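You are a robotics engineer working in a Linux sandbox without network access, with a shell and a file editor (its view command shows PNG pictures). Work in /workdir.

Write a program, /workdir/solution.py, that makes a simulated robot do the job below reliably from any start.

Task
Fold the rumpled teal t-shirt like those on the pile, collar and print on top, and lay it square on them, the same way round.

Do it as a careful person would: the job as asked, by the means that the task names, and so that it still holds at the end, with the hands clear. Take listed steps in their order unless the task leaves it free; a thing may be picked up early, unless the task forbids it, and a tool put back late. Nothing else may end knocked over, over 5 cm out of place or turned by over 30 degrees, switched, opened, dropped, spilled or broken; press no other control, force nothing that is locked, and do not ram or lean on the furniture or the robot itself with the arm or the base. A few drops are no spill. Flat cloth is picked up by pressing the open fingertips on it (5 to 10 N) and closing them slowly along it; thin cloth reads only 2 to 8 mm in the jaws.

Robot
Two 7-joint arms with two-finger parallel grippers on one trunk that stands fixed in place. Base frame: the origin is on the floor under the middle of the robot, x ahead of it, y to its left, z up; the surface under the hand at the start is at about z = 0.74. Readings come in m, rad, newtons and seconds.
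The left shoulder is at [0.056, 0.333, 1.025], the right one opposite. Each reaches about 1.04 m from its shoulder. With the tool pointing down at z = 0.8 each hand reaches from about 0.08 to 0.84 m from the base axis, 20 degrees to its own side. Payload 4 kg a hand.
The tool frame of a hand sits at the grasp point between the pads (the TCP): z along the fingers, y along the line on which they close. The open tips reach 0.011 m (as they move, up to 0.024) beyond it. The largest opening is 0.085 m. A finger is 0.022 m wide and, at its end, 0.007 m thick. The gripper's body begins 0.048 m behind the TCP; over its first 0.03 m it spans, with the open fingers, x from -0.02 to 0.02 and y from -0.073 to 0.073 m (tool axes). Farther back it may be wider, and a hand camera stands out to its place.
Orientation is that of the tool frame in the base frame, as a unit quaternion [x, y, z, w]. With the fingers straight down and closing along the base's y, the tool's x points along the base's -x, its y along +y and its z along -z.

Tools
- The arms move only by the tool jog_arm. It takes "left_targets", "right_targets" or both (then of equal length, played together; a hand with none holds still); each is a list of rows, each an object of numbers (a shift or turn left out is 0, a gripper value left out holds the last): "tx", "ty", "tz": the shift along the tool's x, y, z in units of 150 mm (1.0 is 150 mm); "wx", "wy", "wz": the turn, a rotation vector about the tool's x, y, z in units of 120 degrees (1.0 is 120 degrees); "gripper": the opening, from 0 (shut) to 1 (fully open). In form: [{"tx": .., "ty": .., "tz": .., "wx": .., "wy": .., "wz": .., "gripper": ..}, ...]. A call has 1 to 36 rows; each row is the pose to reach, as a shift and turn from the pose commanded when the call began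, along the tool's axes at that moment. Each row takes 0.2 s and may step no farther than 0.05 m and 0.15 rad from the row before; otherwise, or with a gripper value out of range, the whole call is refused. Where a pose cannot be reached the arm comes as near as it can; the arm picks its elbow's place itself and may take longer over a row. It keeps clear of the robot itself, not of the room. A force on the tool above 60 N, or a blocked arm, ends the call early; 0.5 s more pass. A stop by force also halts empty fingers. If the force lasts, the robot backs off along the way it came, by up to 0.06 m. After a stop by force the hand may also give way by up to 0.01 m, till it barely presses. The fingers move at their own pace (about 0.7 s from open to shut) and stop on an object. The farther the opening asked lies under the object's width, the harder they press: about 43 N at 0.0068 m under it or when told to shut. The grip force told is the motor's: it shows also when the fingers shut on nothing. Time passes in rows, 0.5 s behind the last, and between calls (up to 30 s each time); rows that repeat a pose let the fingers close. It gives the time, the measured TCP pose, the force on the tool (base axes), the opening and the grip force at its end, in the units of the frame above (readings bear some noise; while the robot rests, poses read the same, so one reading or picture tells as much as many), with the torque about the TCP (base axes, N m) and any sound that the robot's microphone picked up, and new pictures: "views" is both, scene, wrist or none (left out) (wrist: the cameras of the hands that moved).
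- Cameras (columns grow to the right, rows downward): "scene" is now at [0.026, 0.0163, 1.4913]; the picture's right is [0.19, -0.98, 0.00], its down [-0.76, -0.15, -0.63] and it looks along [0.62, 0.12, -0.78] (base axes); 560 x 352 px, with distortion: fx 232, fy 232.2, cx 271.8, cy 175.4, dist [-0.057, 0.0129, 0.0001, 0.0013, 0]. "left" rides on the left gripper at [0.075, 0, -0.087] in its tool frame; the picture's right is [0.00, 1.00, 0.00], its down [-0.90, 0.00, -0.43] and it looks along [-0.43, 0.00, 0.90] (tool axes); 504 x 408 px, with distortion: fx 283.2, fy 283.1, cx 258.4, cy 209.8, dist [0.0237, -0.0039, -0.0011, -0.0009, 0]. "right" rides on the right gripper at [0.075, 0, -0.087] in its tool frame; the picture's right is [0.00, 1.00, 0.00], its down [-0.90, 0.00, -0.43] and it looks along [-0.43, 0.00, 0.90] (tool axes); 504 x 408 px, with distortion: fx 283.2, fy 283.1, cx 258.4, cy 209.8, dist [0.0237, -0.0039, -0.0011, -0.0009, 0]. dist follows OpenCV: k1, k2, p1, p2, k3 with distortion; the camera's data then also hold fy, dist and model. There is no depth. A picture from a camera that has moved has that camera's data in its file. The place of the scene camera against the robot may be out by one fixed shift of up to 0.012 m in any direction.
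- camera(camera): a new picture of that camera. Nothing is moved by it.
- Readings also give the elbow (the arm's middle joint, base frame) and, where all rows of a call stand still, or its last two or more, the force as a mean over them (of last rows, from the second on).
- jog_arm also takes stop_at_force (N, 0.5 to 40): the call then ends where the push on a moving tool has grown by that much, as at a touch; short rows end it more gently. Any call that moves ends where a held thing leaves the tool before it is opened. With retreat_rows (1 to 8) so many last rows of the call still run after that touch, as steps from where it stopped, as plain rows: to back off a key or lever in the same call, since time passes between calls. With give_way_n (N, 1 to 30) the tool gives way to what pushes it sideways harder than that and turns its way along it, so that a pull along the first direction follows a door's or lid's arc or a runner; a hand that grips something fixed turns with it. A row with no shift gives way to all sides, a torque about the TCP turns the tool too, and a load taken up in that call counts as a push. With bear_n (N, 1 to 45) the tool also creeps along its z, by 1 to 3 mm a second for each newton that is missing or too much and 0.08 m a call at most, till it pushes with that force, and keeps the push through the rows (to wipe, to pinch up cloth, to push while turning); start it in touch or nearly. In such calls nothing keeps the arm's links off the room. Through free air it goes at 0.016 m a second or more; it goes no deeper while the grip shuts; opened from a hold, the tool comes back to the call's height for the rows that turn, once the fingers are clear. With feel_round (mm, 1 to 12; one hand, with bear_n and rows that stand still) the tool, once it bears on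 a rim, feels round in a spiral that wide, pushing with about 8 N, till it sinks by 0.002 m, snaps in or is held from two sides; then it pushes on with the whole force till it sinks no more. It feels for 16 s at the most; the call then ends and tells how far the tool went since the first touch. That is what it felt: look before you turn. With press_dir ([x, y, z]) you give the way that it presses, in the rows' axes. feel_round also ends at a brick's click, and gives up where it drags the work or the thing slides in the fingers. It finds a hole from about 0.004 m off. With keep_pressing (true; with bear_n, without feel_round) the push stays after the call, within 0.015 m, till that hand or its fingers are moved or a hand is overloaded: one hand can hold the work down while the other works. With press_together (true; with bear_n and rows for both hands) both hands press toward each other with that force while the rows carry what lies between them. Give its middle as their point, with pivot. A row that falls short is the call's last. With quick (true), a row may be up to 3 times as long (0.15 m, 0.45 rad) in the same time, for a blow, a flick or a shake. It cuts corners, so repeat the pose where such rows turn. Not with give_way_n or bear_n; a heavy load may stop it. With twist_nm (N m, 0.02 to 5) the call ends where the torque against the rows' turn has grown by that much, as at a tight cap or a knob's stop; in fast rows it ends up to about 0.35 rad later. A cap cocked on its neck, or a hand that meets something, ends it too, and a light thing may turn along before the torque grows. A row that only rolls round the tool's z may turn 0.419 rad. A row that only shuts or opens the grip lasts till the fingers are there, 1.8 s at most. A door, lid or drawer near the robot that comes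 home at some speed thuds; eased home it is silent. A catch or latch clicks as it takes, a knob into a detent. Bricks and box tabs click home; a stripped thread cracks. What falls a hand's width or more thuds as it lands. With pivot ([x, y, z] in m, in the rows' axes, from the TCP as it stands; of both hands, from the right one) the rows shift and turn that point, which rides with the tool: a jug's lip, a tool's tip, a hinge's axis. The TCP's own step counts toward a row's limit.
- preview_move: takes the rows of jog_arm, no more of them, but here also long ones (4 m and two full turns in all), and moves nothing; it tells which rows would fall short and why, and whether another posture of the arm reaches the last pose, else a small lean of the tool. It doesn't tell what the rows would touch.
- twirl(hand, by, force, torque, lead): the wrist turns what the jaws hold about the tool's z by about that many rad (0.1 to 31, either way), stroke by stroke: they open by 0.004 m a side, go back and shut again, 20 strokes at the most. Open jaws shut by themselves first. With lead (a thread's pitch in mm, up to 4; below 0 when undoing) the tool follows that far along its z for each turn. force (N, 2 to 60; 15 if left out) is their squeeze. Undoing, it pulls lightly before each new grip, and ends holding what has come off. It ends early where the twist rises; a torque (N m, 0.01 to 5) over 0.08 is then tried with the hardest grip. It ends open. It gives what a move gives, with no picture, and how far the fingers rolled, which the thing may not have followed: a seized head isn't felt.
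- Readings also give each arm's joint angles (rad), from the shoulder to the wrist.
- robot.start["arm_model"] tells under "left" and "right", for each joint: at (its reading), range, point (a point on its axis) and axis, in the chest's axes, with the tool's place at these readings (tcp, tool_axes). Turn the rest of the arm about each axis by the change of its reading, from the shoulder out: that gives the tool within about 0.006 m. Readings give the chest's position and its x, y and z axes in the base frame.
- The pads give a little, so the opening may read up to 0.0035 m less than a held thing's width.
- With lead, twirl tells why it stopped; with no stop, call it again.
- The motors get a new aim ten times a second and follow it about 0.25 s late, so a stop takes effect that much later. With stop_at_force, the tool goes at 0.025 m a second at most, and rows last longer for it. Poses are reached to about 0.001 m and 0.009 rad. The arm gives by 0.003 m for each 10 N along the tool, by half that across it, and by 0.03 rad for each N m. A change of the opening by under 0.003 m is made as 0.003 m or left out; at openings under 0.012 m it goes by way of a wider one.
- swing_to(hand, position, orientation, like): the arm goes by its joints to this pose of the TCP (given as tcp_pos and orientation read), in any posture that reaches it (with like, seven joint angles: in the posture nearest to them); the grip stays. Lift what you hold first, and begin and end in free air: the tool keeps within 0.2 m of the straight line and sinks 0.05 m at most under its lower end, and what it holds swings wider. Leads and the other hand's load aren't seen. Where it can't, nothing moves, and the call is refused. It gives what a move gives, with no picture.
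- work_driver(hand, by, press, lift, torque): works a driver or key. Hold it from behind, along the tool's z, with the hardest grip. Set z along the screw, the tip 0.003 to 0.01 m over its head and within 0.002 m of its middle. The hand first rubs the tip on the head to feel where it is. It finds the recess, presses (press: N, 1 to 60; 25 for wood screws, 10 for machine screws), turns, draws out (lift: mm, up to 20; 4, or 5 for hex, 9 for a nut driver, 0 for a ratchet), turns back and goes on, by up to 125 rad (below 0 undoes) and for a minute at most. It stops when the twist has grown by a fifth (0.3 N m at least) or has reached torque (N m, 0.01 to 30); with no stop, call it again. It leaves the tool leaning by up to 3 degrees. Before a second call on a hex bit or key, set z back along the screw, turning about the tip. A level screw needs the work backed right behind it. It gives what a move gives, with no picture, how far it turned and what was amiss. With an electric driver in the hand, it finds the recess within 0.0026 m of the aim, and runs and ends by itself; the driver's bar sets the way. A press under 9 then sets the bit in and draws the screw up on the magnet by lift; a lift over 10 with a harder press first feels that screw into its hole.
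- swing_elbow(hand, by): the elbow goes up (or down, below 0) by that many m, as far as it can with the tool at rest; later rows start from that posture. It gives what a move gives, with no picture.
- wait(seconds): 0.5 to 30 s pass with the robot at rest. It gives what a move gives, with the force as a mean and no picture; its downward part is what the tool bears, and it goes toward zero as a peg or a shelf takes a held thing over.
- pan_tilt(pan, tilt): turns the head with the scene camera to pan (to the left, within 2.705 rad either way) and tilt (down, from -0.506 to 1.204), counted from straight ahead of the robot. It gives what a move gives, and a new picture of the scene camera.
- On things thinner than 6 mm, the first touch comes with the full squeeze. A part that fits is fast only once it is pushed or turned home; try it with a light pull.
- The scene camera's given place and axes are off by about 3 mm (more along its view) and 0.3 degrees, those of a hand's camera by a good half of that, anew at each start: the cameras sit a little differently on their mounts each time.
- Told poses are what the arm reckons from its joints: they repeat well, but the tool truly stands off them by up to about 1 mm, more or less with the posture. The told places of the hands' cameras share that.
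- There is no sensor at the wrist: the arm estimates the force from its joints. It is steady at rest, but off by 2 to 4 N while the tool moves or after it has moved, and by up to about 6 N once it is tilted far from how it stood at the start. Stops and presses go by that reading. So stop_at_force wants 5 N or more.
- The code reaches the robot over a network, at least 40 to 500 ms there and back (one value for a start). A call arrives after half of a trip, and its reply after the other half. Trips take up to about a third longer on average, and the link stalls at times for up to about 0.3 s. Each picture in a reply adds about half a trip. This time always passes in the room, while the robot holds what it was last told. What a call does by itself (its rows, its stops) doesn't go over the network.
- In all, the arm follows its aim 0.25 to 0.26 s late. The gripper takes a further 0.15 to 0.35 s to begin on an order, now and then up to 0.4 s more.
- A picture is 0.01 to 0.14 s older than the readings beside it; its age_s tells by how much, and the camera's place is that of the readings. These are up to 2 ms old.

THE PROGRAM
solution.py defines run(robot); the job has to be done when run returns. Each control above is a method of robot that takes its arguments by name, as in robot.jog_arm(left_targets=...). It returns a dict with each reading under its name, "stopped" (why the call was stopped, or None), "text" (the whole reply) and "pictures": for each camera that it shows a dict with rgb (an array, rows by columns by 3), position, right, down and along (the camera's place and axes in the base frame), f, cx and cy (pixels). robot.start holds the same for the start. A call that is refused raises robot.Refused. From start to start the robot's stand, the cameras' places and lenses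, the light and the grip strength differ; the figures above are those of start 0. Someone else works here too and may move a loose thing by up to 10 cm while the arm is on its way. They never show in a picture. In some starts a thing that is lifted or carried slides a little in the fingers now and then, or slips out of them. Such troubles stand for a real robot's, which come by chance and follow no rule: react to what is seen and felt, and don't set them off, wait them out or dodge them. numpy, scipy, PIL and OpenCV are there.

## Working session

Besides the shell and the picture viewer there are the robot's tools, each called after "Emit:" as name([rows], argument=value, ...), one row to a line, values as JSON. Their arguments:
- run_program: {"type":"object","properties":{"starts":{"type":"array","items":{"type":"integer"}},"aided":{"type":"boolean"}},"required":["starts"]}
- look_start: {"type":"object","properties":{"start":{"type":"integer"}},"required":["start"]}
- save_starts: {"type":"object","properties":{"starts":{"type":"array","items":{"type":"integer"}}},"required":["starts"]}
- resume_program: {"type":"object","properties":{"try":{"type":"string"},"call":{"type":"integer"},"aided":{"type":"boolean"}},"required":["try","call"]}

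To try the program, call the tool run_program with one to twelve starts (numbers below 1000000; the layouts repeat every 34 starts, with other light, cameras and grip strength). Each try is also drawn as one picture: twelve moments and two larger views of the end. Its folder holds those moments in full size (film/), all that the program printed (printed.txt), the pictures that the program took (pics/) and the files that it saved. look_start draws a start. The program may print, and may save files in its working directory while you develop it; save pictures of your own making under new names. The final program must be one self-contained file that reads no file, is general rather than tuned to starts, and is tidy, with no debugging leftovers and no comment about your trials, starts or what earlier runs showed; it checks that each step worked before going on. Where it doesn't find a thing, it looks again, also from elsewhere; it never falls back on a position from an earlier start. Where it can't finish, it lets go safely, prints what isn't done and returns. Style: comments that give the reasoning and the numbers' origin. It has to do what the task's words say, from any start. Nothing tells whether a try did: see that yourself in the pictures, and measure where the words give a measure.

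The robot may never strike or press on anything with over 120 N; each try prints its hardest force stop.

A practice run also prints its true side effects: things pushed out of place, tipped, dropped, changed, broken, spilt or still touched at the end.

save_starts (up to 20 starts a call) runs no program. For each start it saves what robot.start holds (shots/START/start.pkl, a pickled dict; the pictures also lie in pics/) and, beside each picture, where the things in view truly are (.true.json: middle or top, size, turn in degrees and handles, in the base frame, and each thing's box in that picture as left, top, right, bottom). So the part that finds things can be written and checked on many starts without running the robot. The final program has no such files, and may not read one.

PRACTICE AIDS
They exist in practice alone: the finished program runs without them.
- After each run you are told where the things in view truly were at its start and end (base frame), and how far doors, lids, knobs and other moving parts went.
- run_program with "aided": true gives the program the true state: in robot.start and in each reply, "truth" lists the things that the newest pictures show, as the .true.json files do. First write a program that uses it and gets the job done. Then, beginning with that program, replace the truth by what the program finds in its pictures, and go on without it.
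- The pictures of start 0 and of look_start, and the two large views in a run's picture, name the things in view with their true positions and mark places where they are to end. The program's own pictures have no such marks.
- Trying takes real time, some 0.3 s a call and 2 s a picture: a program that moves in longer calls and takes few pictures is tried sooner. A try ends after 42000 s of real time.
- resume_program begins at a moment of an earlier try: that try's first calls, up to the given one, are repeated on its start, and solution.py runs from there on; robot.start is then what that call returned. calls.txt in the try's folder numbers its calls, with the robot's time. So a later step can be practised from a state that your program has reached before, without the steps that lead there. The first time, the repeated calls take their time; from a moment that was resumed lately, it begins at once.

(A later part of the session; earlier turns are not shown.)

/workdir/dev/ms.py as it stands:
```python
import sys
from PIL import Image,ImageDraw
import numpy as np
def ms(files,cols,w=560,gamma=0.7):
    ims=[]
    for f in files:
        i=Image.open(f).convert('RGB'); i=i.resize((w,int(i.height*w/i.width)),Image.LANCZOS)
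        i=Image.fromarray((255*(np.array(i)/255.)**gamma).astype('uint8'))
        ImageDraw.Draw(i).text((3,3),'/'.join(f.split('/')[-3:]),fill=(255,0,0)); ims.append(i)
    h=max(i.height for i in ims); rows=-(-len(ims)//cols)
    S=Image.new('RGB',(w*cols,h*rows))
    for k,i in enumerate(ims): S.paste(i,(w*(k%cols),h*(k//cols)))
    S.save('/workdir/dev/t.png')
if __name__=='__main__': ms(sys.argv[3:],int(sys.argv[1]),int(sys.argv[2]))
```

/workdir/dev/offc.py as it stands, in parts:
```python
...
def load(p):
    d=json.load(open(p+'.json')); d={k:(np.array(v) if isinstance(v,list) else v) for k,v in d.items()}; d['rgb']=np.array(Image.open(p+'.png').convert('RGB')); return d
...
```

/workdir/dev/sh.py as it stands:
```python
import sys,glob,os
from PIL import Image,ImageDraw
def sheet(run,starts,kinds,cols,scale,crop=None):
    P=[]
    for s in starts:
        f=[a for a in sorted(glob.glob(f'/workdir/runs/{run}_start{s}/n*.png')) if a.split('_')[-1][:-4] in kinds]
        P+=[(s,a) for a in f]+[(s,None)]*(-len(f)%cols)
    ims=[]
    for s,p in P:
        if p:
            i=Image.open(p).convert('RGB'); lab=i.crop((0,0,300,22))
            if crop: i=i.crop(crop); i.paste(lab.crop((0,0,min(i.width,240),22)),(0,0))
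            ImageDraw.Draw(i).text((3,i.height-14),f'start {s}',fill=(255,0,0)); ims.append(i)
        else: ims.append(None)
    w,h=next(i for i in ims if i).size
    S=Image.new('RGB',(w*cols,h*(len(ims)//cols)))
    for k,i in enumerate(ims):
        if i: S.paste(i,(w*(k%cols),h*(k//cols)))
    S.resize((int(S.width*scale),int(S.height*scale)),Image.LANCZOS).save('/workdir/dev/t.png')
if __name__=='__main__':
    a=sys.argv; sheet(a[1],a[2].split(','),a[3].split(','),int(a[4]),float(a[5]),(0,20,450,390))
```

View /workdir/dev/t.png

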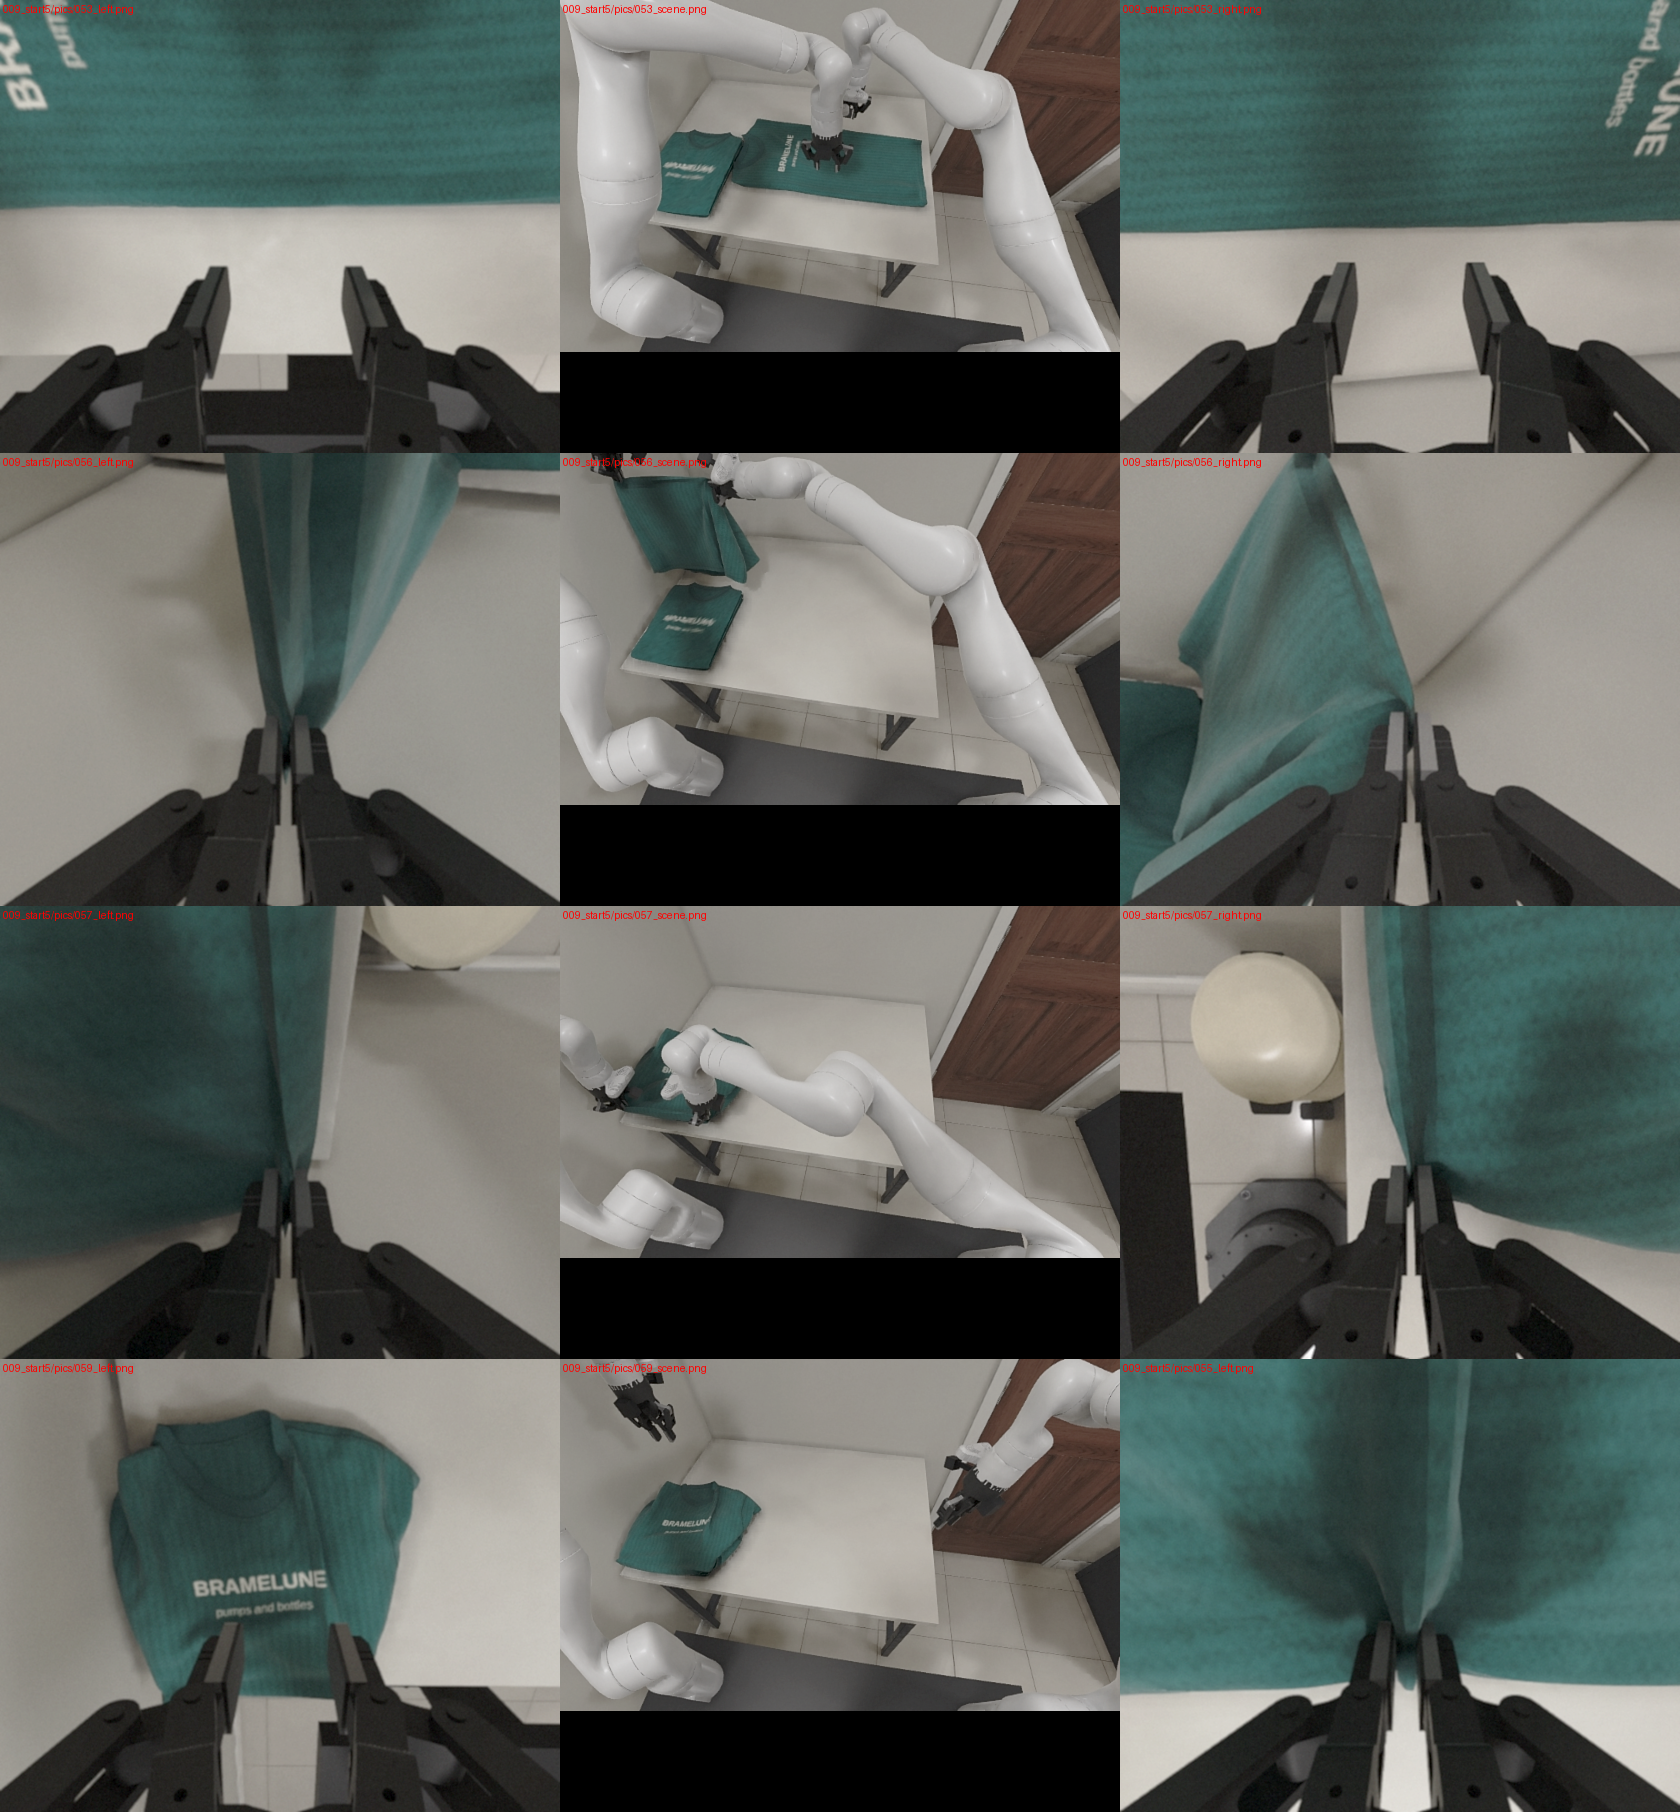

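```bash
cd /workdir; for s in 4 8 9 1; do echo == $s; sed -n '/== strip/,$p' runs/009_start$s/log.txt | grep -v "  q " | cut -c1-170; done; cat dev/cloth.py | head -120
```

```text
== 4
== strip
[180.7|5959] L[0.689, 0.019, 0.874] F[-1, 2, 0] o44.4 R[0.442, 0.016, 0.875] F[2, 1, 0] o46.7 
      truth [[0.618, 0.289, 0.742], [0.486, 0.271, 0.747], [0.528, -0.252, 0.741], [0.546, -0.233, 0.752]] neck [0.563, -0.282, 0.742] top 0.796 open 0.51
[183.7|6005] L[0.683, 0.004, 0.745] F[0, 0, 0] o44.4 R[0.431, -0.004, 0.745] F[1, -1, 2] o44.0 
      truth [[0.617, 0.289, 0.742], [0.485, 0.27, 0.748], [0.528, -0.252, 0.741], [0.546, -0.232, 0.752]] neck [0.563, -0.282, 0.742] top 0.796 open 0.51
[191.1|6322] L[0.684, 0.003, 0.741] F[0, 2, 6] o5.6 R[0.432, -0.003, 0.743] F[0, 0, 8] o5.2 
      truth [[0.619, 0.274, 0.742], [0.486, 0.255, 0.747], [0.526, -0.241, 0.741], [0.544, -0.221, 0.752]] neck [0.56, -0.274, 0.742] top 0.796 open 0.48
[197.3|6585] L[0.585, 0.594, 1.159] F[-1, 0, 0] o4.0 R[0.589, 0.338, 1.158] F[1, 0, 0] o4.8 
      truth [[0.566, 0.626, 0.873], [0.567, 0.364, 0.89], [0.563, 0.418, 0.883], [0.595, 0.546, 0.852]] neck [0.607, 0.451, 0.785] top 1.182 open 0.1
[202.1|6934] L[0.238, 0.59, 0.812] F[0, 2, -1] o4.0 R[0.241, 0.333, 0.811] F[2, 0, 1] o4.8 
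      truth [[0.464, 0.617, 0.758], [0.46, 0.307, 0.752], [0.489, 0.401, 0.78], [0.521, 0.542, 0.78]] neck [0.602, 0.453, 0.751] top 0.829 open 0.37
[205.6|7061] L[0.238, 0.59, 0.933] F[-1, 0, -1] o34.8 R[0.242, 0.333, 0.931] F[1, 0, 1] o34.8 
      truth [[0.464, 0.617, 0.758], [0.46, 0.307, 0.752], [0.488, 0.401, 0.78], [0.521, 0.542, 0.78]] neck [0.602, 0.453, 0.751] top 0.828 open 0.37
[210.6|7080] L[0.469, 0.428, 1.086] F[0, 2, 0] o34.8 R[0.451, -0.201, 0.985] F[0, 0, -1] o34.8 
      truth [[0.464, 0.617, 0.758], [0.46, 0.307, 0.752], [0.488, 0.401, 0.78], [0.521, 0.542, 0.78]] neck [0.602, 0.453, 0.751] top 0.828 open 0.37
== end
== 8
== strip
[181.6|5720] L[0.455, 0.041, 0.875] F[1, 0, 1] o43.9 R[0.683, 0.031, 0.874] F[-1, -2, 1] o43.9 
      truth [[0.448, -0.254, 0.742], [0.661, -0.261, 0.745], [0.523, 0.267, 0.745], [0.557, 0.22, 0.743]] neck [0.586, 0.373, 0.742] top 0.775 open 0.54
[183.8|5742] L[0.438, 0.028, 0.746] F[1, 0, 1] o43.9 R[0.688, 0.029, 0.747] F[0, -1, 1] o43.9 
      truth [[0.447, -0.252, 0.742], [0.66, -0.26, 0.745], [0.524, 0.267, 0.745], [0.557, 0.22, 0.743]] neck [0.586, 0.373, 0.742] top 0.775 open 0.54
[187.1|5899] L[0.441, 0.029, 0.744] F[3, -1, 10] o4.0 R[0.688, 0.03, 0.743] F[0, -2, 5] o4.0 
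      truth [[0.448, -0.248, 0.742], [0.66, -0.253, 0.745], [0.525, 0.264, 0.745], [0.558, 0.216, 0.743]] neck [0.585, 0.373, 0.742] top 0.775 open 0.53
[193.1|6150] L[0.638, 0.645, 1.152] F[0, -2, -2] o3.6 R[0.637, 0.398, 1.149] F[-2, -2, 0] o3.6 
      truth [[0.622, 0.698, 0.895], [0.62, 0.399, 0.846], [0.626, 0.392, 0.827], [0.623, 0.667, 0.909]] neck [0.68, 0.557, 0.766] top 1.167 open 0.13
[197.9|6320] L[0.281, 0.645, 0.799] F[3, -1, 0] o3.6 R[0.285, 0.393, 0.792] F[-1, -1, 0] o3.6 
      truth [[0.468, 0.697, 0.716], [0.541, 0.409, 0.781], [0.584, 0.385, 0.783], [0.501, 0.663, 0.777]] neck [0.672, 0.555, 0.773] top 0.822 open 0.37
[200.8|6390] L[0.281, 0.644, 0.919] F[2, -2, 0] o34.7 R[0.285, 0.393, 0.912] F[-2, 1, 0] o35.6 
      truth [[0.468, 0.697, 0.716], [0.541, 0.409, 0.781], [0.584, 0.385, 0.783], [0.501, 0.663, 0.777]] neck [0.672, 0.555, 0.773] top 0.822 open 0.37
[204.8|6402] L[0.517, 0.478, 1.071] F[-1, 1, -1] o34.7 R[0.451, -0.2, 0.985] F[1, -1, 1] o35.6 
      truth [[0.468, 0.697, 0.716], [0.541, 0.409, 0.781], [0.584, 0.385, 0.783], [0.501, 0.663, 0.777]] neck [0.672, 0.555, 0.773] top 0.822 open 0.37
== end
== 9
== strip
== end
== 1
== strip
[196.4|6002] L[0.703, 0.046, 0.876] F[0, 0, 0] o44.4 R[0.465, 0.05, 0.876] F[-1, 1, 1] o44.4 
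      truth [[0.645, 0.272, 0.742], [0.423, 0.268, 0.747], [0.547, -0.253, 0.742], [0.543, -0.242, 0.741]] neck [0.562, -0.21, 0.754] top 0.789 open 0.48
[199.1|6033] L[0.704, 0.044, 0.745] F[-1, -2, 2] o44.4 R[0.458, 0.033, 0.746] F[1, 0, 4] o44.4 
      truth [[0.644, 0.272, 0.742], [0.422, 0.268, 0.746], [0.547, -0.253, 0.742], [0.543, -0.242, 0.741]] neck [0.562, -0.21, 0.753] top 0.789 open 0.49
[205.3|6322] L[0.706, 0.044, 0.744] F[-1, 0, 7] o2.3 R[0.459, 0.034, 0.746] F[1, -1, 7] o6.4 
      truth [[0.648, 0.258, 0.742], [0.424, 0.26, 0.746], [0.546, -0.245, 0.742], [0.542, -0.234, 0.741]] neck [0.563, -0.202, 0.754] top 0.788 open 0.48
[211.6|6494] L[0.633, 0.598, 1.157] F[-2, 0, 1] o2.3 R[0.634, 0.346, 1.158] F[0, 1, -2] o4.4 
      truth [[0.659, 0.636, 0.916], [0.571, 0.335, 0.933], [0.62, 0.404, 0.847], [0.6, 0.614, 0.794]] neck [0.699, 0.426, 0.749] top 1.179 open 0.11
[216.0|6777] L[0.294, 0.594, 0.817] F[0, -1, 2] o2.3 R[0.295, 0.341, 0.817] F[-2, 0, 1] o4.4 
      truth [[0.506, 0.647, 0.734], [0.444, 0.322, 0.765], [0.572, 0.374, 0.78], [0.6, 0.613, 0.752]] neck [0.669, 0.399, 0.746] top 0.838 open 0.39
[219.4|6936] L[0.294, 0.593, 0.937] F[-2, 0, 1] o35.2 R[0.295, 0.342, 0.937] F[0, 0, -1] o35.2 
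      truth [[0.506, 0.646, 0.733], [0.444, 0.322, 0.765], [0.572, 0.373, 0.78], [0.6, 0.613, 0.752]] neck [0.67, 0.399, 0.745] top 0.834 open 0.4
[224.1|6952] L[0.523, 0.433, 1.091] F[-1, -1, 0] o35.2 R[0.449, -0.2, 0.988] F[-2, 1, 1] o35.2 
      truth [[0.506, 0.646, 0.733], [0.444, 0.322, 0.765], [0.572, 0.373, 0.78], [0.6, 0.613, 0.752]] neck [0.67, 0.399, 0.745] top 0.834 open 0.4
== end
import numpy as np, cv2, math
from scipy.spatial import Delaunay
from jit import K
F=np.float32; I=np.int32
@K
def steps(n:'i',x:'v*',v:'v*',xp:'v*',w:'f*',kv:'v*',nrm:'v*',ns:'i',dt:'f',ne:'i',E:'i*',EL:'f*',nb:'i',B:'i*',BK:'v*',BA:'f*',
          nc:'i',C:'i*',CW:'v*',CN:'v*',nbox:'i',BOX:'v*',BMU:'f*',ncap:'i',CAP:'v*',CR:'f*',th:'f',mu:'f',damp:'f',air:'f',edamp:'f'):
    G=vec(0.,0.,-9.81)*dt
    for it in range(ns):
        for i in range(n):
            p=x[i]; xp[i]=p
            if w[i]>0.:
                u=v[i]*(1.-damp*dt)+G; nn=nrm[i]; un=dot(u,nn)
                u-=nn*(un*min(air*abs(un)*dt,1.))
                u=u*min(1.,2.5/sqrt(dot(u,u)+1e-12))
                x[i]=p+u*dt
            else: x[i]=p+kv[i]*dt
        for k in range(nb):
            j=k*4; a=B[j]; b=B[j+1]; c=B[j+2]; d=B[j+3]; q=BK[k]
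            qa=q.x; qb=q.y; qc=q.z; qd=q.w
            cv=x[a]*qa+x[b]*qb+x[c]*qc+x[d]*qd
            cv+=(cv-(xp[a]*qa+xp[b]*qb+xp[c]*qc+xp[d]*qd))*edamp
            cv=cv/(dot(q,q)*(1.+edamp)+BA[k])
            x[a]-=cv*(qa*w[a]); x[b]-=cv*(qb*w[b]); x[c]-=cv*(qc*w[c]); x[d]-=cv*(qd*w[d])
        for k in range(ne):
            a=E[k*2]; b=E[k*2+1]; wa=w[a]; wb=w[b]
            e=x[b]-x[a]; l=sqrt(dot(e,e)+1e-14); dl=l-EL[k]
            dl=max(dl,dl*0.15)
            e=e*(dl/(l*(wa+wb+0.1)))
            x[a]+=e*wa; x[b]-=e*wb
        for k in range(nc):
            j=k*4; a=C[j]; b=C[j+1]; c=C[j+2]; d=C[j+3]; q=CW[k]; nn=CN[k]
            qa=q.x; qb=q.y; qc=q.z; qd=q.w
            r=x[a]*qa+x[b]*qb+x[c]*qc+x[d]*qd
            pen=th-dot(r,nn)
            if pen>0.:
                pen=min(pen,0.0006)
                r-=xp[a]*qa+xp[b]*qb+xp[c]*qc+xp[d]*qd
                r-=nn*dot(r,nn)
                r=nn*pen-r*min(1.,mu*pen/sqrt(dot(r,r)+1e-20))
                wa=w[a]*qa; wb=w[b]*qb; wc=w[c]*qc; wd=w[d]*qd
                r=r/(wa*qa+wb*qb+wc*qc+wd*qd+0.05)
                x[a]+=r*wa; x[b]+=r*wb; x[c]+=r*wc; x[d]+=r*wd
        for k in range(ncap):
            CAP[k*3]+=CAP[k*3+2]*dt
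        for i in range(n):
            p=x[i]
            if w[i]>0.:
                for k in range(ncap):
                    r=p-CAP[k*3]; e=CAP[k*3+1]; r-=e*min(1.,max(0.,dot(r,e)/dot(e,e))); l=dot(r,r); rr=CR[k]
                    if l<rr*rr:
                        l=sqrt(l+1e-14); nn=r/l; pen=min(rr-l,0.0005); r=p-xp[i]-CAP[k*3+2]*dt; r-=nn*dot(r,nn)
                        p+=nn*pen-r*min(1.,0.5*pen/sqrt(dot(r,r)+1e-20))
                for k in range(nbox):
                    r=p-BOX[k*2]; e=abs(r)-BOX[k*2+1]; pen=hmax(e)
                    if pen<0.004:
                        e=max(e+vec(0.004,0.004,0.004),0.)
                        l=sqrt(dot(e,e)+1e-20)
                        if l<0.004:
                            nn=e*r/(abs(r)+1e-9)/l
                            if l<1e-6: nn=vec(0.,0.,1.)
                            pen=0.004-l; r=p-xp[i]; r-=nn*dot(r,nn)
                            p+=nn*pen-r*min(1.,BMU[k]*pen/sqrt(dot(r,r)+1e-20))
                x[i]=p
            v[i]=(p-xp[i])/dt
    return 0
@K
def normals(n:'i',x:'v*',nrm:'v*',nt:'i',T:'i*'):
    for i in range(n): nrm[i]=0.
    for t in range(nt):
        a=T[t*3]; b=T[t*3+1]; c=T[t*3+2]; q=cross(x[b]-x[a],x[c]-x[a]); nrm[a]+=q; nrm[b]+=q; nrm[c]+=q
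    for i in range(n):
        q=nrm[i]; nrm[i]=q/sqrt(dot(q,q)+1e-30)
    return 0
@K
def detect(n:'i',x:'v*',v:'v*',w:'f*',nt:'i',T:'i*',ne:'i',E:'i*',head:'i*',nxt:'i*',LO:'v*',HI:'v*',C:'i*',CW:'v*',CN:'v*',cap:'i',th:'f',span:'f',mg:'f'):
    nc=0; inv=1./0.024; M=vec(1.,1.,1.)*(th+mg)
    for i in range(32768): head[i]=-1
    for i in range(n):
        p=x[i]*inv; h=(int(p.x)&31)+(int(p.y)&31)*32+(int(p.z)&31)*1024; nxt[i]=head[h]; head[h]=i
    for t in range(nt):
        a=T[t*3]; b=T[t*3+1]; c=T[t*3+2]; A=x[a]; ab=x[b]-A; ac=x[c]-A
        lo=A+min(min(ab,ac),0.)-M; hi=A+max(max(ab,ac),0.)+M; l0=lo*inv; h0=hi*inv
        d00=dot(ab,ab); d01=dot(ab,ac); d11=dot(ac,ac); den=1./(d00*d11-d01*d01+1e-20)
        for iz in range(int(l0.z),int(h0.z)+1):
            for iy in range(int(l0.y),int(h0.y)+1):
                for ix in range(int(l0.x),int(h0.x)+1):
                    j=head[(ix&31)+(iy&31)*32+(iz&31)*1024]
                    while j>=0:
                        i=j; j=nxt[j]; p=x[i]
                        if hmax(max(lo-p,p-hi))>0.: continue
                        if i==a or i==b or i==c: continue
                        p-=A; d0=dot(p,ab); d1=dot(p,ac); s=(d11*d0-d01*d1)*den; u=(d00*d1-d01*d0)*den
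                        if s<-0.25 or u<-0.25 or s+u>1.25: continue
                        s=max(s,0.); u=max(u,0.); l=max(s+u,1.); s=s/l; u=u/l
                        p-=ab*s+ac*u; l=sqrt(dot(p,p)+1e-20); p=p/l
                        if l>th+0.0015+span*max(0.,-dot(p,v[i]-v[a]*(1.-s-u)-v[b]*s-v[c]*u)): continue
                        if w[i]<=0. and w[a]*w[b]*w[c]<=0.: continue
                        if nc<cap:
                            C[nc*4]=a; C[nc*4+1]=b; C[nc*4+2]=c; C[nc*4+3]=i; CW[nc]=vec(s+u-2.,-s-1.,-u-1.)+1.; CN[nc]=p; nc+=1
    for i in range(32768): head[i]=-1
    for k in range(ne):
        A=x[E[k*2]]; p=x[E[k*2+1]]; LO[k]=min(A,p); HI[k]=max(A,p)
        p=(A+p)*(0.5*inv); h=(int(p.x)&31)+(int(p.y)&31)*32+(int(p.z)&31)*1024; nxt[k]=head[h]; head[h]=k
    for k in range(ne):
        a=E[k*2]; b=E[k*2+1]; A=x[a]; ab=x[b]-A; lo=LO[k]-M; hi=HI[k]+M; l0=(lo-0.006)*inv; h0=(hi+0.006)*inv; d00=dot(ab,ab)
        for iz in range(int(l0.z),int(h0.z)+1):
            for iy in range(int(l0.y),int(h0.y)+1):
                for ix in range(int(l0.x),int(h0.x)+1):
                    j=head[(ix&31)+(iy&31)*32+(iz&31)*1024]
                    while j>k:
                        i=j; j=nxt[j]
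                        if hmax(max(lo-HI[i],LO[i]-hi))>0.: continue
                        c=E[i*2]; d=E[i*2+1]
                        if c==a or c==b or d==a or d==b: continue
                        p=A-x[c]; ac=x[d]-x[c]; d11=dot(ac,ac); d01=dot(ab,ac); d0=dot(ab,p); d1=dot(ac,p); den=d00*d11-d01*d01
                        if den<0.02*d00*d11: continue
                        s=(d01*d1-d0*d11)/den; u=(d00*d1-d01*d0)/den
                        if s<0. or s>1. or u<0. or u>1.: continue
                        p+=ab*s-ac*u; l=sqrt(dot(p,p)+1e-20); p=p/l
```

```bash
cd /workdir; python dev/sh.py 009 4,5,9 open,hang,laid,tuck,strip 6 0.62
```

```text
(no output)
```

View /workdir/dev/t.png

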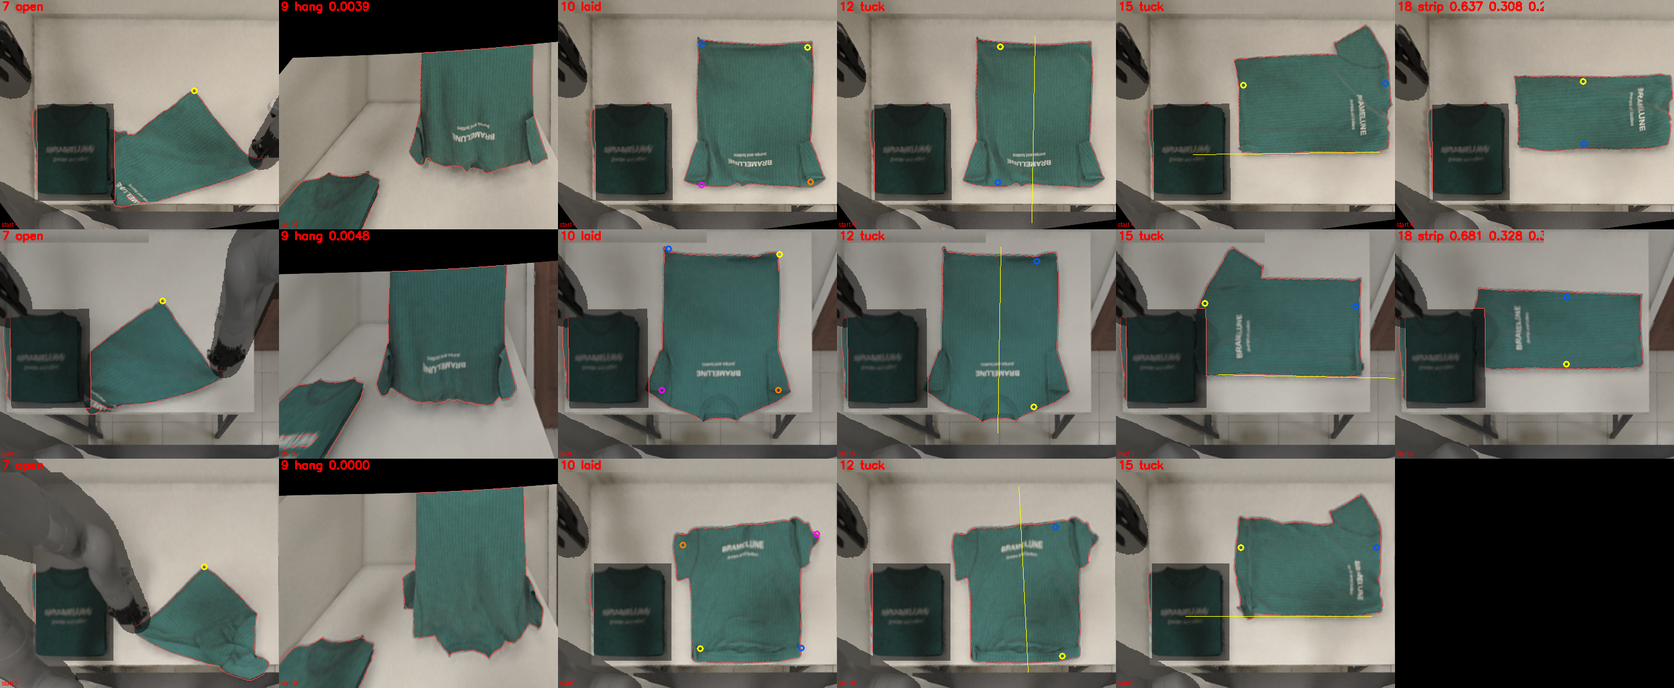

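```bash
cd /workdir; cat dev/offc.py; grep -h "left the tool" runs/009_start*/log.txt | cut -c1-200; grep -c . runs/009_start5/calls.txt; cat runs/009_start5/printed.txt | cut -c1-200; python - <<'E'
import json,glob
print(json.dumps(json.load(open(glob.glob('/workdir/shots/5/pics/*scene*.true.json')[0])))[:1800])
import pickle
s=pickle.load(open('/workdir/shots/5/start.pkl','rb'))
for j in s['arm_model']['right']['joints'] if 'joints' in s['arm_model']['right'] else s['arm_model']['right']: print(j)
E
grep -v "  q \|truth" runs/009_start5/log.txt | head -48 | cut -c1-150
```

```text
import json,pickle,numpy as np,sys,os,re,glob
from PIL import Image
def load(p):
    d=json.load(open(p+'.json')); d={k:(np.array(v) if isinstance(v,list) else v) for k,v in d.items()}; d['rgb']=np.array(Image.open(p+'.png').convert('RGB')); return d
def program(*fs):
    g={}; cwd=os.getcwd(); src='\n'.join(open('/workdir/dev/'+f).read() for f in fs or ('core.py','dbg.py','work.py')); os.makedirs('/tmp/o',exist_ok=True); os.chdir('/tmp/o'); exec(compile(src,'sol','exec'),g); return g
if __name__=='__main__':
    g=program(); globals().update(g)
    for s in range(12):
        f=sorted(glob.glob(f'/workdir/runs/007_start{s}/pics/*_scene.json'))[3][:-5]; pic=load(f)
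        tr=json.load(open(f'/workdir/shots/{s}/pics/000_scene.true.json'))['things']
        j=Job.__new__(Job); j.table=0.74; j.pile=Box(tr[1]['centre'][:2],0,0.36,0.28); j.pile_top=0.779
        tip,out,l=j.collar_tip(j.view(pic,0.765,None)); n=np.array(tr[0]['neck'][:2]); o=unit(n-tr[0]['centre'][:2])
        print(s,(tip-n).round(3),'radial',round((tip-n)@o,3),'side',round(float(o[0]*(tip-n)[1]-o[1]*(tip-n)[0]),3),round(math.degrees(wrap(heading(out)-heading(o)))))
[102.8|3604] L[0.429, 0.274, 0.832] F[-1, -2, 2] o0.0 R[0.342, -0.179, 0.846] F[-2, 0, 1] o3.7 stopped in row 19 (left hand): the held thing left the tool; the commanded pose is now the measured one
[108.0|3944] L[0.52, 0.277, 0.924] F[0, 0, 1] o2.4 R[0.453, -0.189, 0.952] F[-2, 0, 1] o0.0 stopped in row 16 (right hand): the held thing left the tool; the commanded pose is now the measured one
51
{'sink': 0.0075, 'wiggle': 0.001, 'shares': (1, 0.85, 0.7, 0.55, 0.4, 0.25, 0.1, 0, 0), 'hem': 1, 'pull': 0.012}
fill 0.72 0.9
table [ 0.74   0.283 -0.25 ] pile [0.772 0.502 0.57  0.011 0.363 0.283]
collar clock 48 real 475
span 0.514
span 0.438
flat clock 116 real 4170
open 0.9
hem 0.45 span 0.47 sides 0.546 0.571 diag 0.724 0.722
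even 0.984 angle 179 area 0.314
edge bow [-0.001, -0.001, 0.002, 0.0, 0.001, 0.002, 0.002, 0.0, 0.001, -0.001, -0.001, -0.003, -0.002, -0.002, -0.004, -0.003, -0.002, 0.003, 0.004, 0.004]
strip clock 173 real 5610
strip 0.681 0.328 0.308
end clock 207 real 6402
{"time_s": 0.0, "things": [{"name": "teal t-shirt", "centre": [0.568, 0.127, 0.781], "corners": [[0.471, 0.057, 0.751], [0.636, -0.001, 0.753], [0.662, 0.191, 0.771], [0.47, 0.229, 0.742]], "top_z": 0.881, "own_corners": [[0.633, 0.0, 0.742], [0.555, 0.115, 0.741], [0.683, 0.121, 0.743], [0.561, 0.023, 0.741]], "lies_open": 0.13, "neck": [0.476, 0.233, 0.749], "box": [227, 152, 307, 215]}, {"name": "folded teal t-shirt", "centre": [0.504, 0.566, 0.769], "size": [0.286, 0.372, 0.02], "yaw": -89.0, "tilt": 0, "foot_top_z": [0.76, 0.779], "box": [111, 142, 190, 228]}, {"name": "folded teal t-shirt", "centre": [0.509, 0.572, 0.75], "size": [0.286, 0.372, 0.02], "yaw": -91.0, "tilt": 0, "foot_top_z": [0.74, 0.76], "box": [110, 154, 191, 230]}]}
at
range
point
axis
slides
tcp
tool_axes
[7.7|20] L[0.48, 0.3, 1.02] F[2, 0, 0] o85.1 R[0.445, -0.112, 1.027] F[0, 0, 0] o85.1 
[16.1|42] L[0.48, 0.3, 1.02] F[2, -1, 2] o85.1 R[0.48, -0.3, 1.02] F[2, -2, -1] o85.1 
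[17.6|47] L[0.48, 0.3, 1.02] F[2, -1, 1] o85.1 R[0.48, -0.3, 1.02] F[2, -2, -1] o85.1 
[20.4|55] L[0.7, 0.2, 1.199] F[-1, 1, 1] o44.8 R[0.42, -0.42, 1.04] F[1, -1, -1] o45.4 
[24.0|64] L[0.7, 0.2, 1.2] F[-1, 1, 0] o44.8 R[0.432, -0.17, 0.76] F[1, -2, 0] o45.4 
[26.2|69] L[0.7, 0.2, 1.2] F[-1, 1, -1] o44.8 R[0.433, -0.17, 0.74] F[2, -3, 0] o45.4 stopped in row 6 (right hand): the force on the tool changed by 
[28.1|74] L[0.7, 0.2, 1.2] F[-1, 2, 0] o44.8 R[0.432, -0.17, 0.84] F[1, -1, -2] o45.4 
[31.8|86] L[0.577, 0.64, 1.16] F[0, 0, 1] o0.0 R[0.42, -0.419, 1.041] F[0, -2, -2] o45.4 
[34.9|98] L[0.576, 0.463, 1.159] F[-1, 2, 0] o0.0 R[0.42, -0.418, 1.041] F[0, -2, -2] o45.4 
[34.9|104] L[0.576, 0.463, 1.159] F[-1, 2, 0] o0.0 R[0.42, -0.418, 1.041] F[0, -2, -2] o45.4 
[39.2|115] L[0.328, 0.3, 1.019] F[0, 1, 2] o45.4 R[0.42, -0.419, 1.041] F[-1, -1, -1] o45.4 
[43.0|127] L[0.489, 0.22, 0.9] F[-1, 0, 1] o45.4 R[0.42, -0.419, 1.041] F[0, -2, -2] o45.4 
[45.4|189] L[0.493, 0.227, 0.746] F[1, 1, 4] o46.1 R[0.42, -0.419, 1.041] F[1, -2, -2] o45.4 
[48.2|475] L[0.495, 0.226, 0.745] F[-3, 1, 14] o7.0 R[0.42, -0.419, 1.041] F[1, -2, -2] o45.4 
== collar
[56.2|1251] L[0.549, 0.388, 1.009] F[-1, 0, -1] o6.7 R[0.42, -0.399, 0.96] F[1, -1, -1] o45.4 
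[60.3|1671] L[0.549, 0.388, 1.009] F[-1, 0, 0] o6.7 R[0.628, 0.111, 0.857] F[0, -1, -2] o45.4 
[62.7|1870] L[0.549, 0.388, 1.009] F[-2, 0, 0] o6.7 R[0.648, 0.103, 0.747] F[2, -1, -2] o45.4 
[65.5|2069] L[0.549, 0.388, 1.009] F[-1, 0, 0] o6.7 R[0.648, 0.102, 0.74] F[0, 0, 1] o4.5 
[69.5|2265] L[0.767, 0.474, 1.219] F[-1, -1, 0] o6.7 R[0.885, 0.031, 1.222] F[0, 1, -2] o4.5 
[72.6|2409] L[0.758, 0.506, 1.219] F[1, -1, 0] o6.7 R[0.894, -0.002, 1.221] F[3, 1, -4] o4.5 stopped in row 9 (left hand): the force on the tool chang
[74.5|2500] L[0.761, 0.502, 1.219] F[0, -1, 3] o6.7 R[0.893, 0.006, 1.221] F[1, 1, -4] o4.5 
[79.1|2709] L[0.296, 0.378, 0.799] F[1, 1, 1] o6.7 R[0.429, -0.119, 0.8] F[2, -1, -1] o4.5 
[83.1|2902] L[0.42, 0.421, 1.04] F[-1, 0, 1] o46.4 R[0.43, -0.119, 0.8] F[1, -2, -1] o4.5 
[86.5|3065] L[0.718, 0.127, 0.859] F[0, 0, 0] o46.4 R[0.43, -0.119, 0.8] F[1, -2, 0] o4.5 
[89.8|3223] L[0.718, 0.111, 0.745] F[0, -1, 0] o44.5 R[0.43, -0.119, 0.8] F[0, -3, -1] o4.5 
[92.6|3358] L[0.719, 0.111, 0.741] F[-1, -1, 5] o2.6 R[0.43, -0.119, 0.8] F[0, -3, -1] o4.5 
[96.9|3562] L[0.617, 0.26, 1.368] F[0, 0, 0] o2.6 R[0.621, -0.08, 1.368] F[3, 0, -3] o4.5 
[100.9|3704] L[0.616, 0.314, 1.368] F[-1, -5, 0] o2.6 R[0.62, -0.135, 1.37] F[1, 4, -1] o4.5 stopped in row 14 (left hand): the force on the tool chan
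[102.1|3746] L[0.62, 0.309, 1.367] F[1, -4, 0] o2.6 R[0.621, -0.129, 1.369] F[1, 3, -2] o4.5 
[104.8|3846] L[0.314, 0.308, 1.339] F[0, -2, -1] o2.6 R[0.313, -0.129, 1.339] F[1, 2, -2] o4.5 
[110.2|4063] L[0.913, 0.315, 0.76] F[-1, -5, 2] o2.6 R[0.912, -0.133, 0.759] F[0, 4, -4] o4.5 
[116.0|4170] L[0.419, 0.425, 1.041] F[-2, 2, 0] o46.7 R[0.419, -0.424, 1.042] F[2, 0, -1] o44.5 
== flat
[120.6|4183] L[0.313, -0.014, 0.876] F[0, 1, 0] o46.7 R[0.807, -0.069, 0.879] F[1, 0, -2] o44.5 
[124.2|4223] L[0.315, -0.035, 0.746] F[0, 0, 0] o44.2 R[0.91, -0.046, 0.753] F[2, 1, 4] o44.8 
[127.8|4360] L[0.316, -0.036, 0.742] F[-3, -1, 6] o4.8 R[0.911, -0.043, 0.748] F[2, 1, 7] o3.8 
[133.9|4608] L[0.97, 0.393, 1.26] F[-1, -1, 1] o4.5 R[0.968, -0.223, 1.26] F[2, 2, -3] o3.8 
[140.4|4850] L[0.455, 0.398, 0.759] F[-2, -1, 1] o3.8 R[0.453, -0.219, 0.761] F[2, 0, -1] o3.8 
[147.5|4955] L[0.422, 0.42, 1.039] F[-1, -1, 0] o46.7 R[0.419, -0.418, 1.04] F[2, 0, -1] o44.2 
[152.1|4968] L[0.728, 0.416, 0.881] F[-1, -1, 0] o46.7 R[0.713, -0.189, 0.879] F[1, -1, -1] o44.2 
[156.4|5039] L[0.748, 0.4, 0.746] F[-2, 1, 1] o44.2 R[0.723, -0.208, 0.746] F[0, -1, -2] o44.2 
[159.2|5177] L[0.749, 0.4, 0.742] F[-1, -1, 5] o3.5 R[0.724, -0.207, 0.742] F[1, 1, 3] o3.5 
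[163.1|5358] L[0.53, 0.416, 0.978] F[-1, 1, -1] o3.5 R[0.505, -0.215, 0.981] F[2, 1, -2] o3.5 
[167.0|5511] L[0.765, 0.411, 0.758] F[-1, -2, 1] o3.5 R[0.739, -0.219, 0.759] F[0, 1, -3] o3.5 
[173.3|5610] L[0.42, 0.421, 1.039] F[-1, 0, 1] o46.7 R[0.422, -0.42, 1.041] F[3, -2, -2] o44.2 
== strip
[179.6|5630] L[0.481, 0.083, 0.878] F[-1, 1, 0] o46.7 R[0.709, 0.059, 0.879] F[0, -1, -2] o44.2 
```

```bash
cd /workdir; python dev/ms.py 3 560 runs/009_start5/n11_flat.png runs/009_start5/n01_pile.png runs/009_start5/n15_tuck.png runs/009_start5/pics/011_left.png runs/009_start5/pics/013_left.png runs/009_start5/pics/039_scene.png runs/009_start2/n02_collar.png runs/009_start2/pics/015_left.png runs/009_start2/pics/015_right.png
```

```text
(no output)
```

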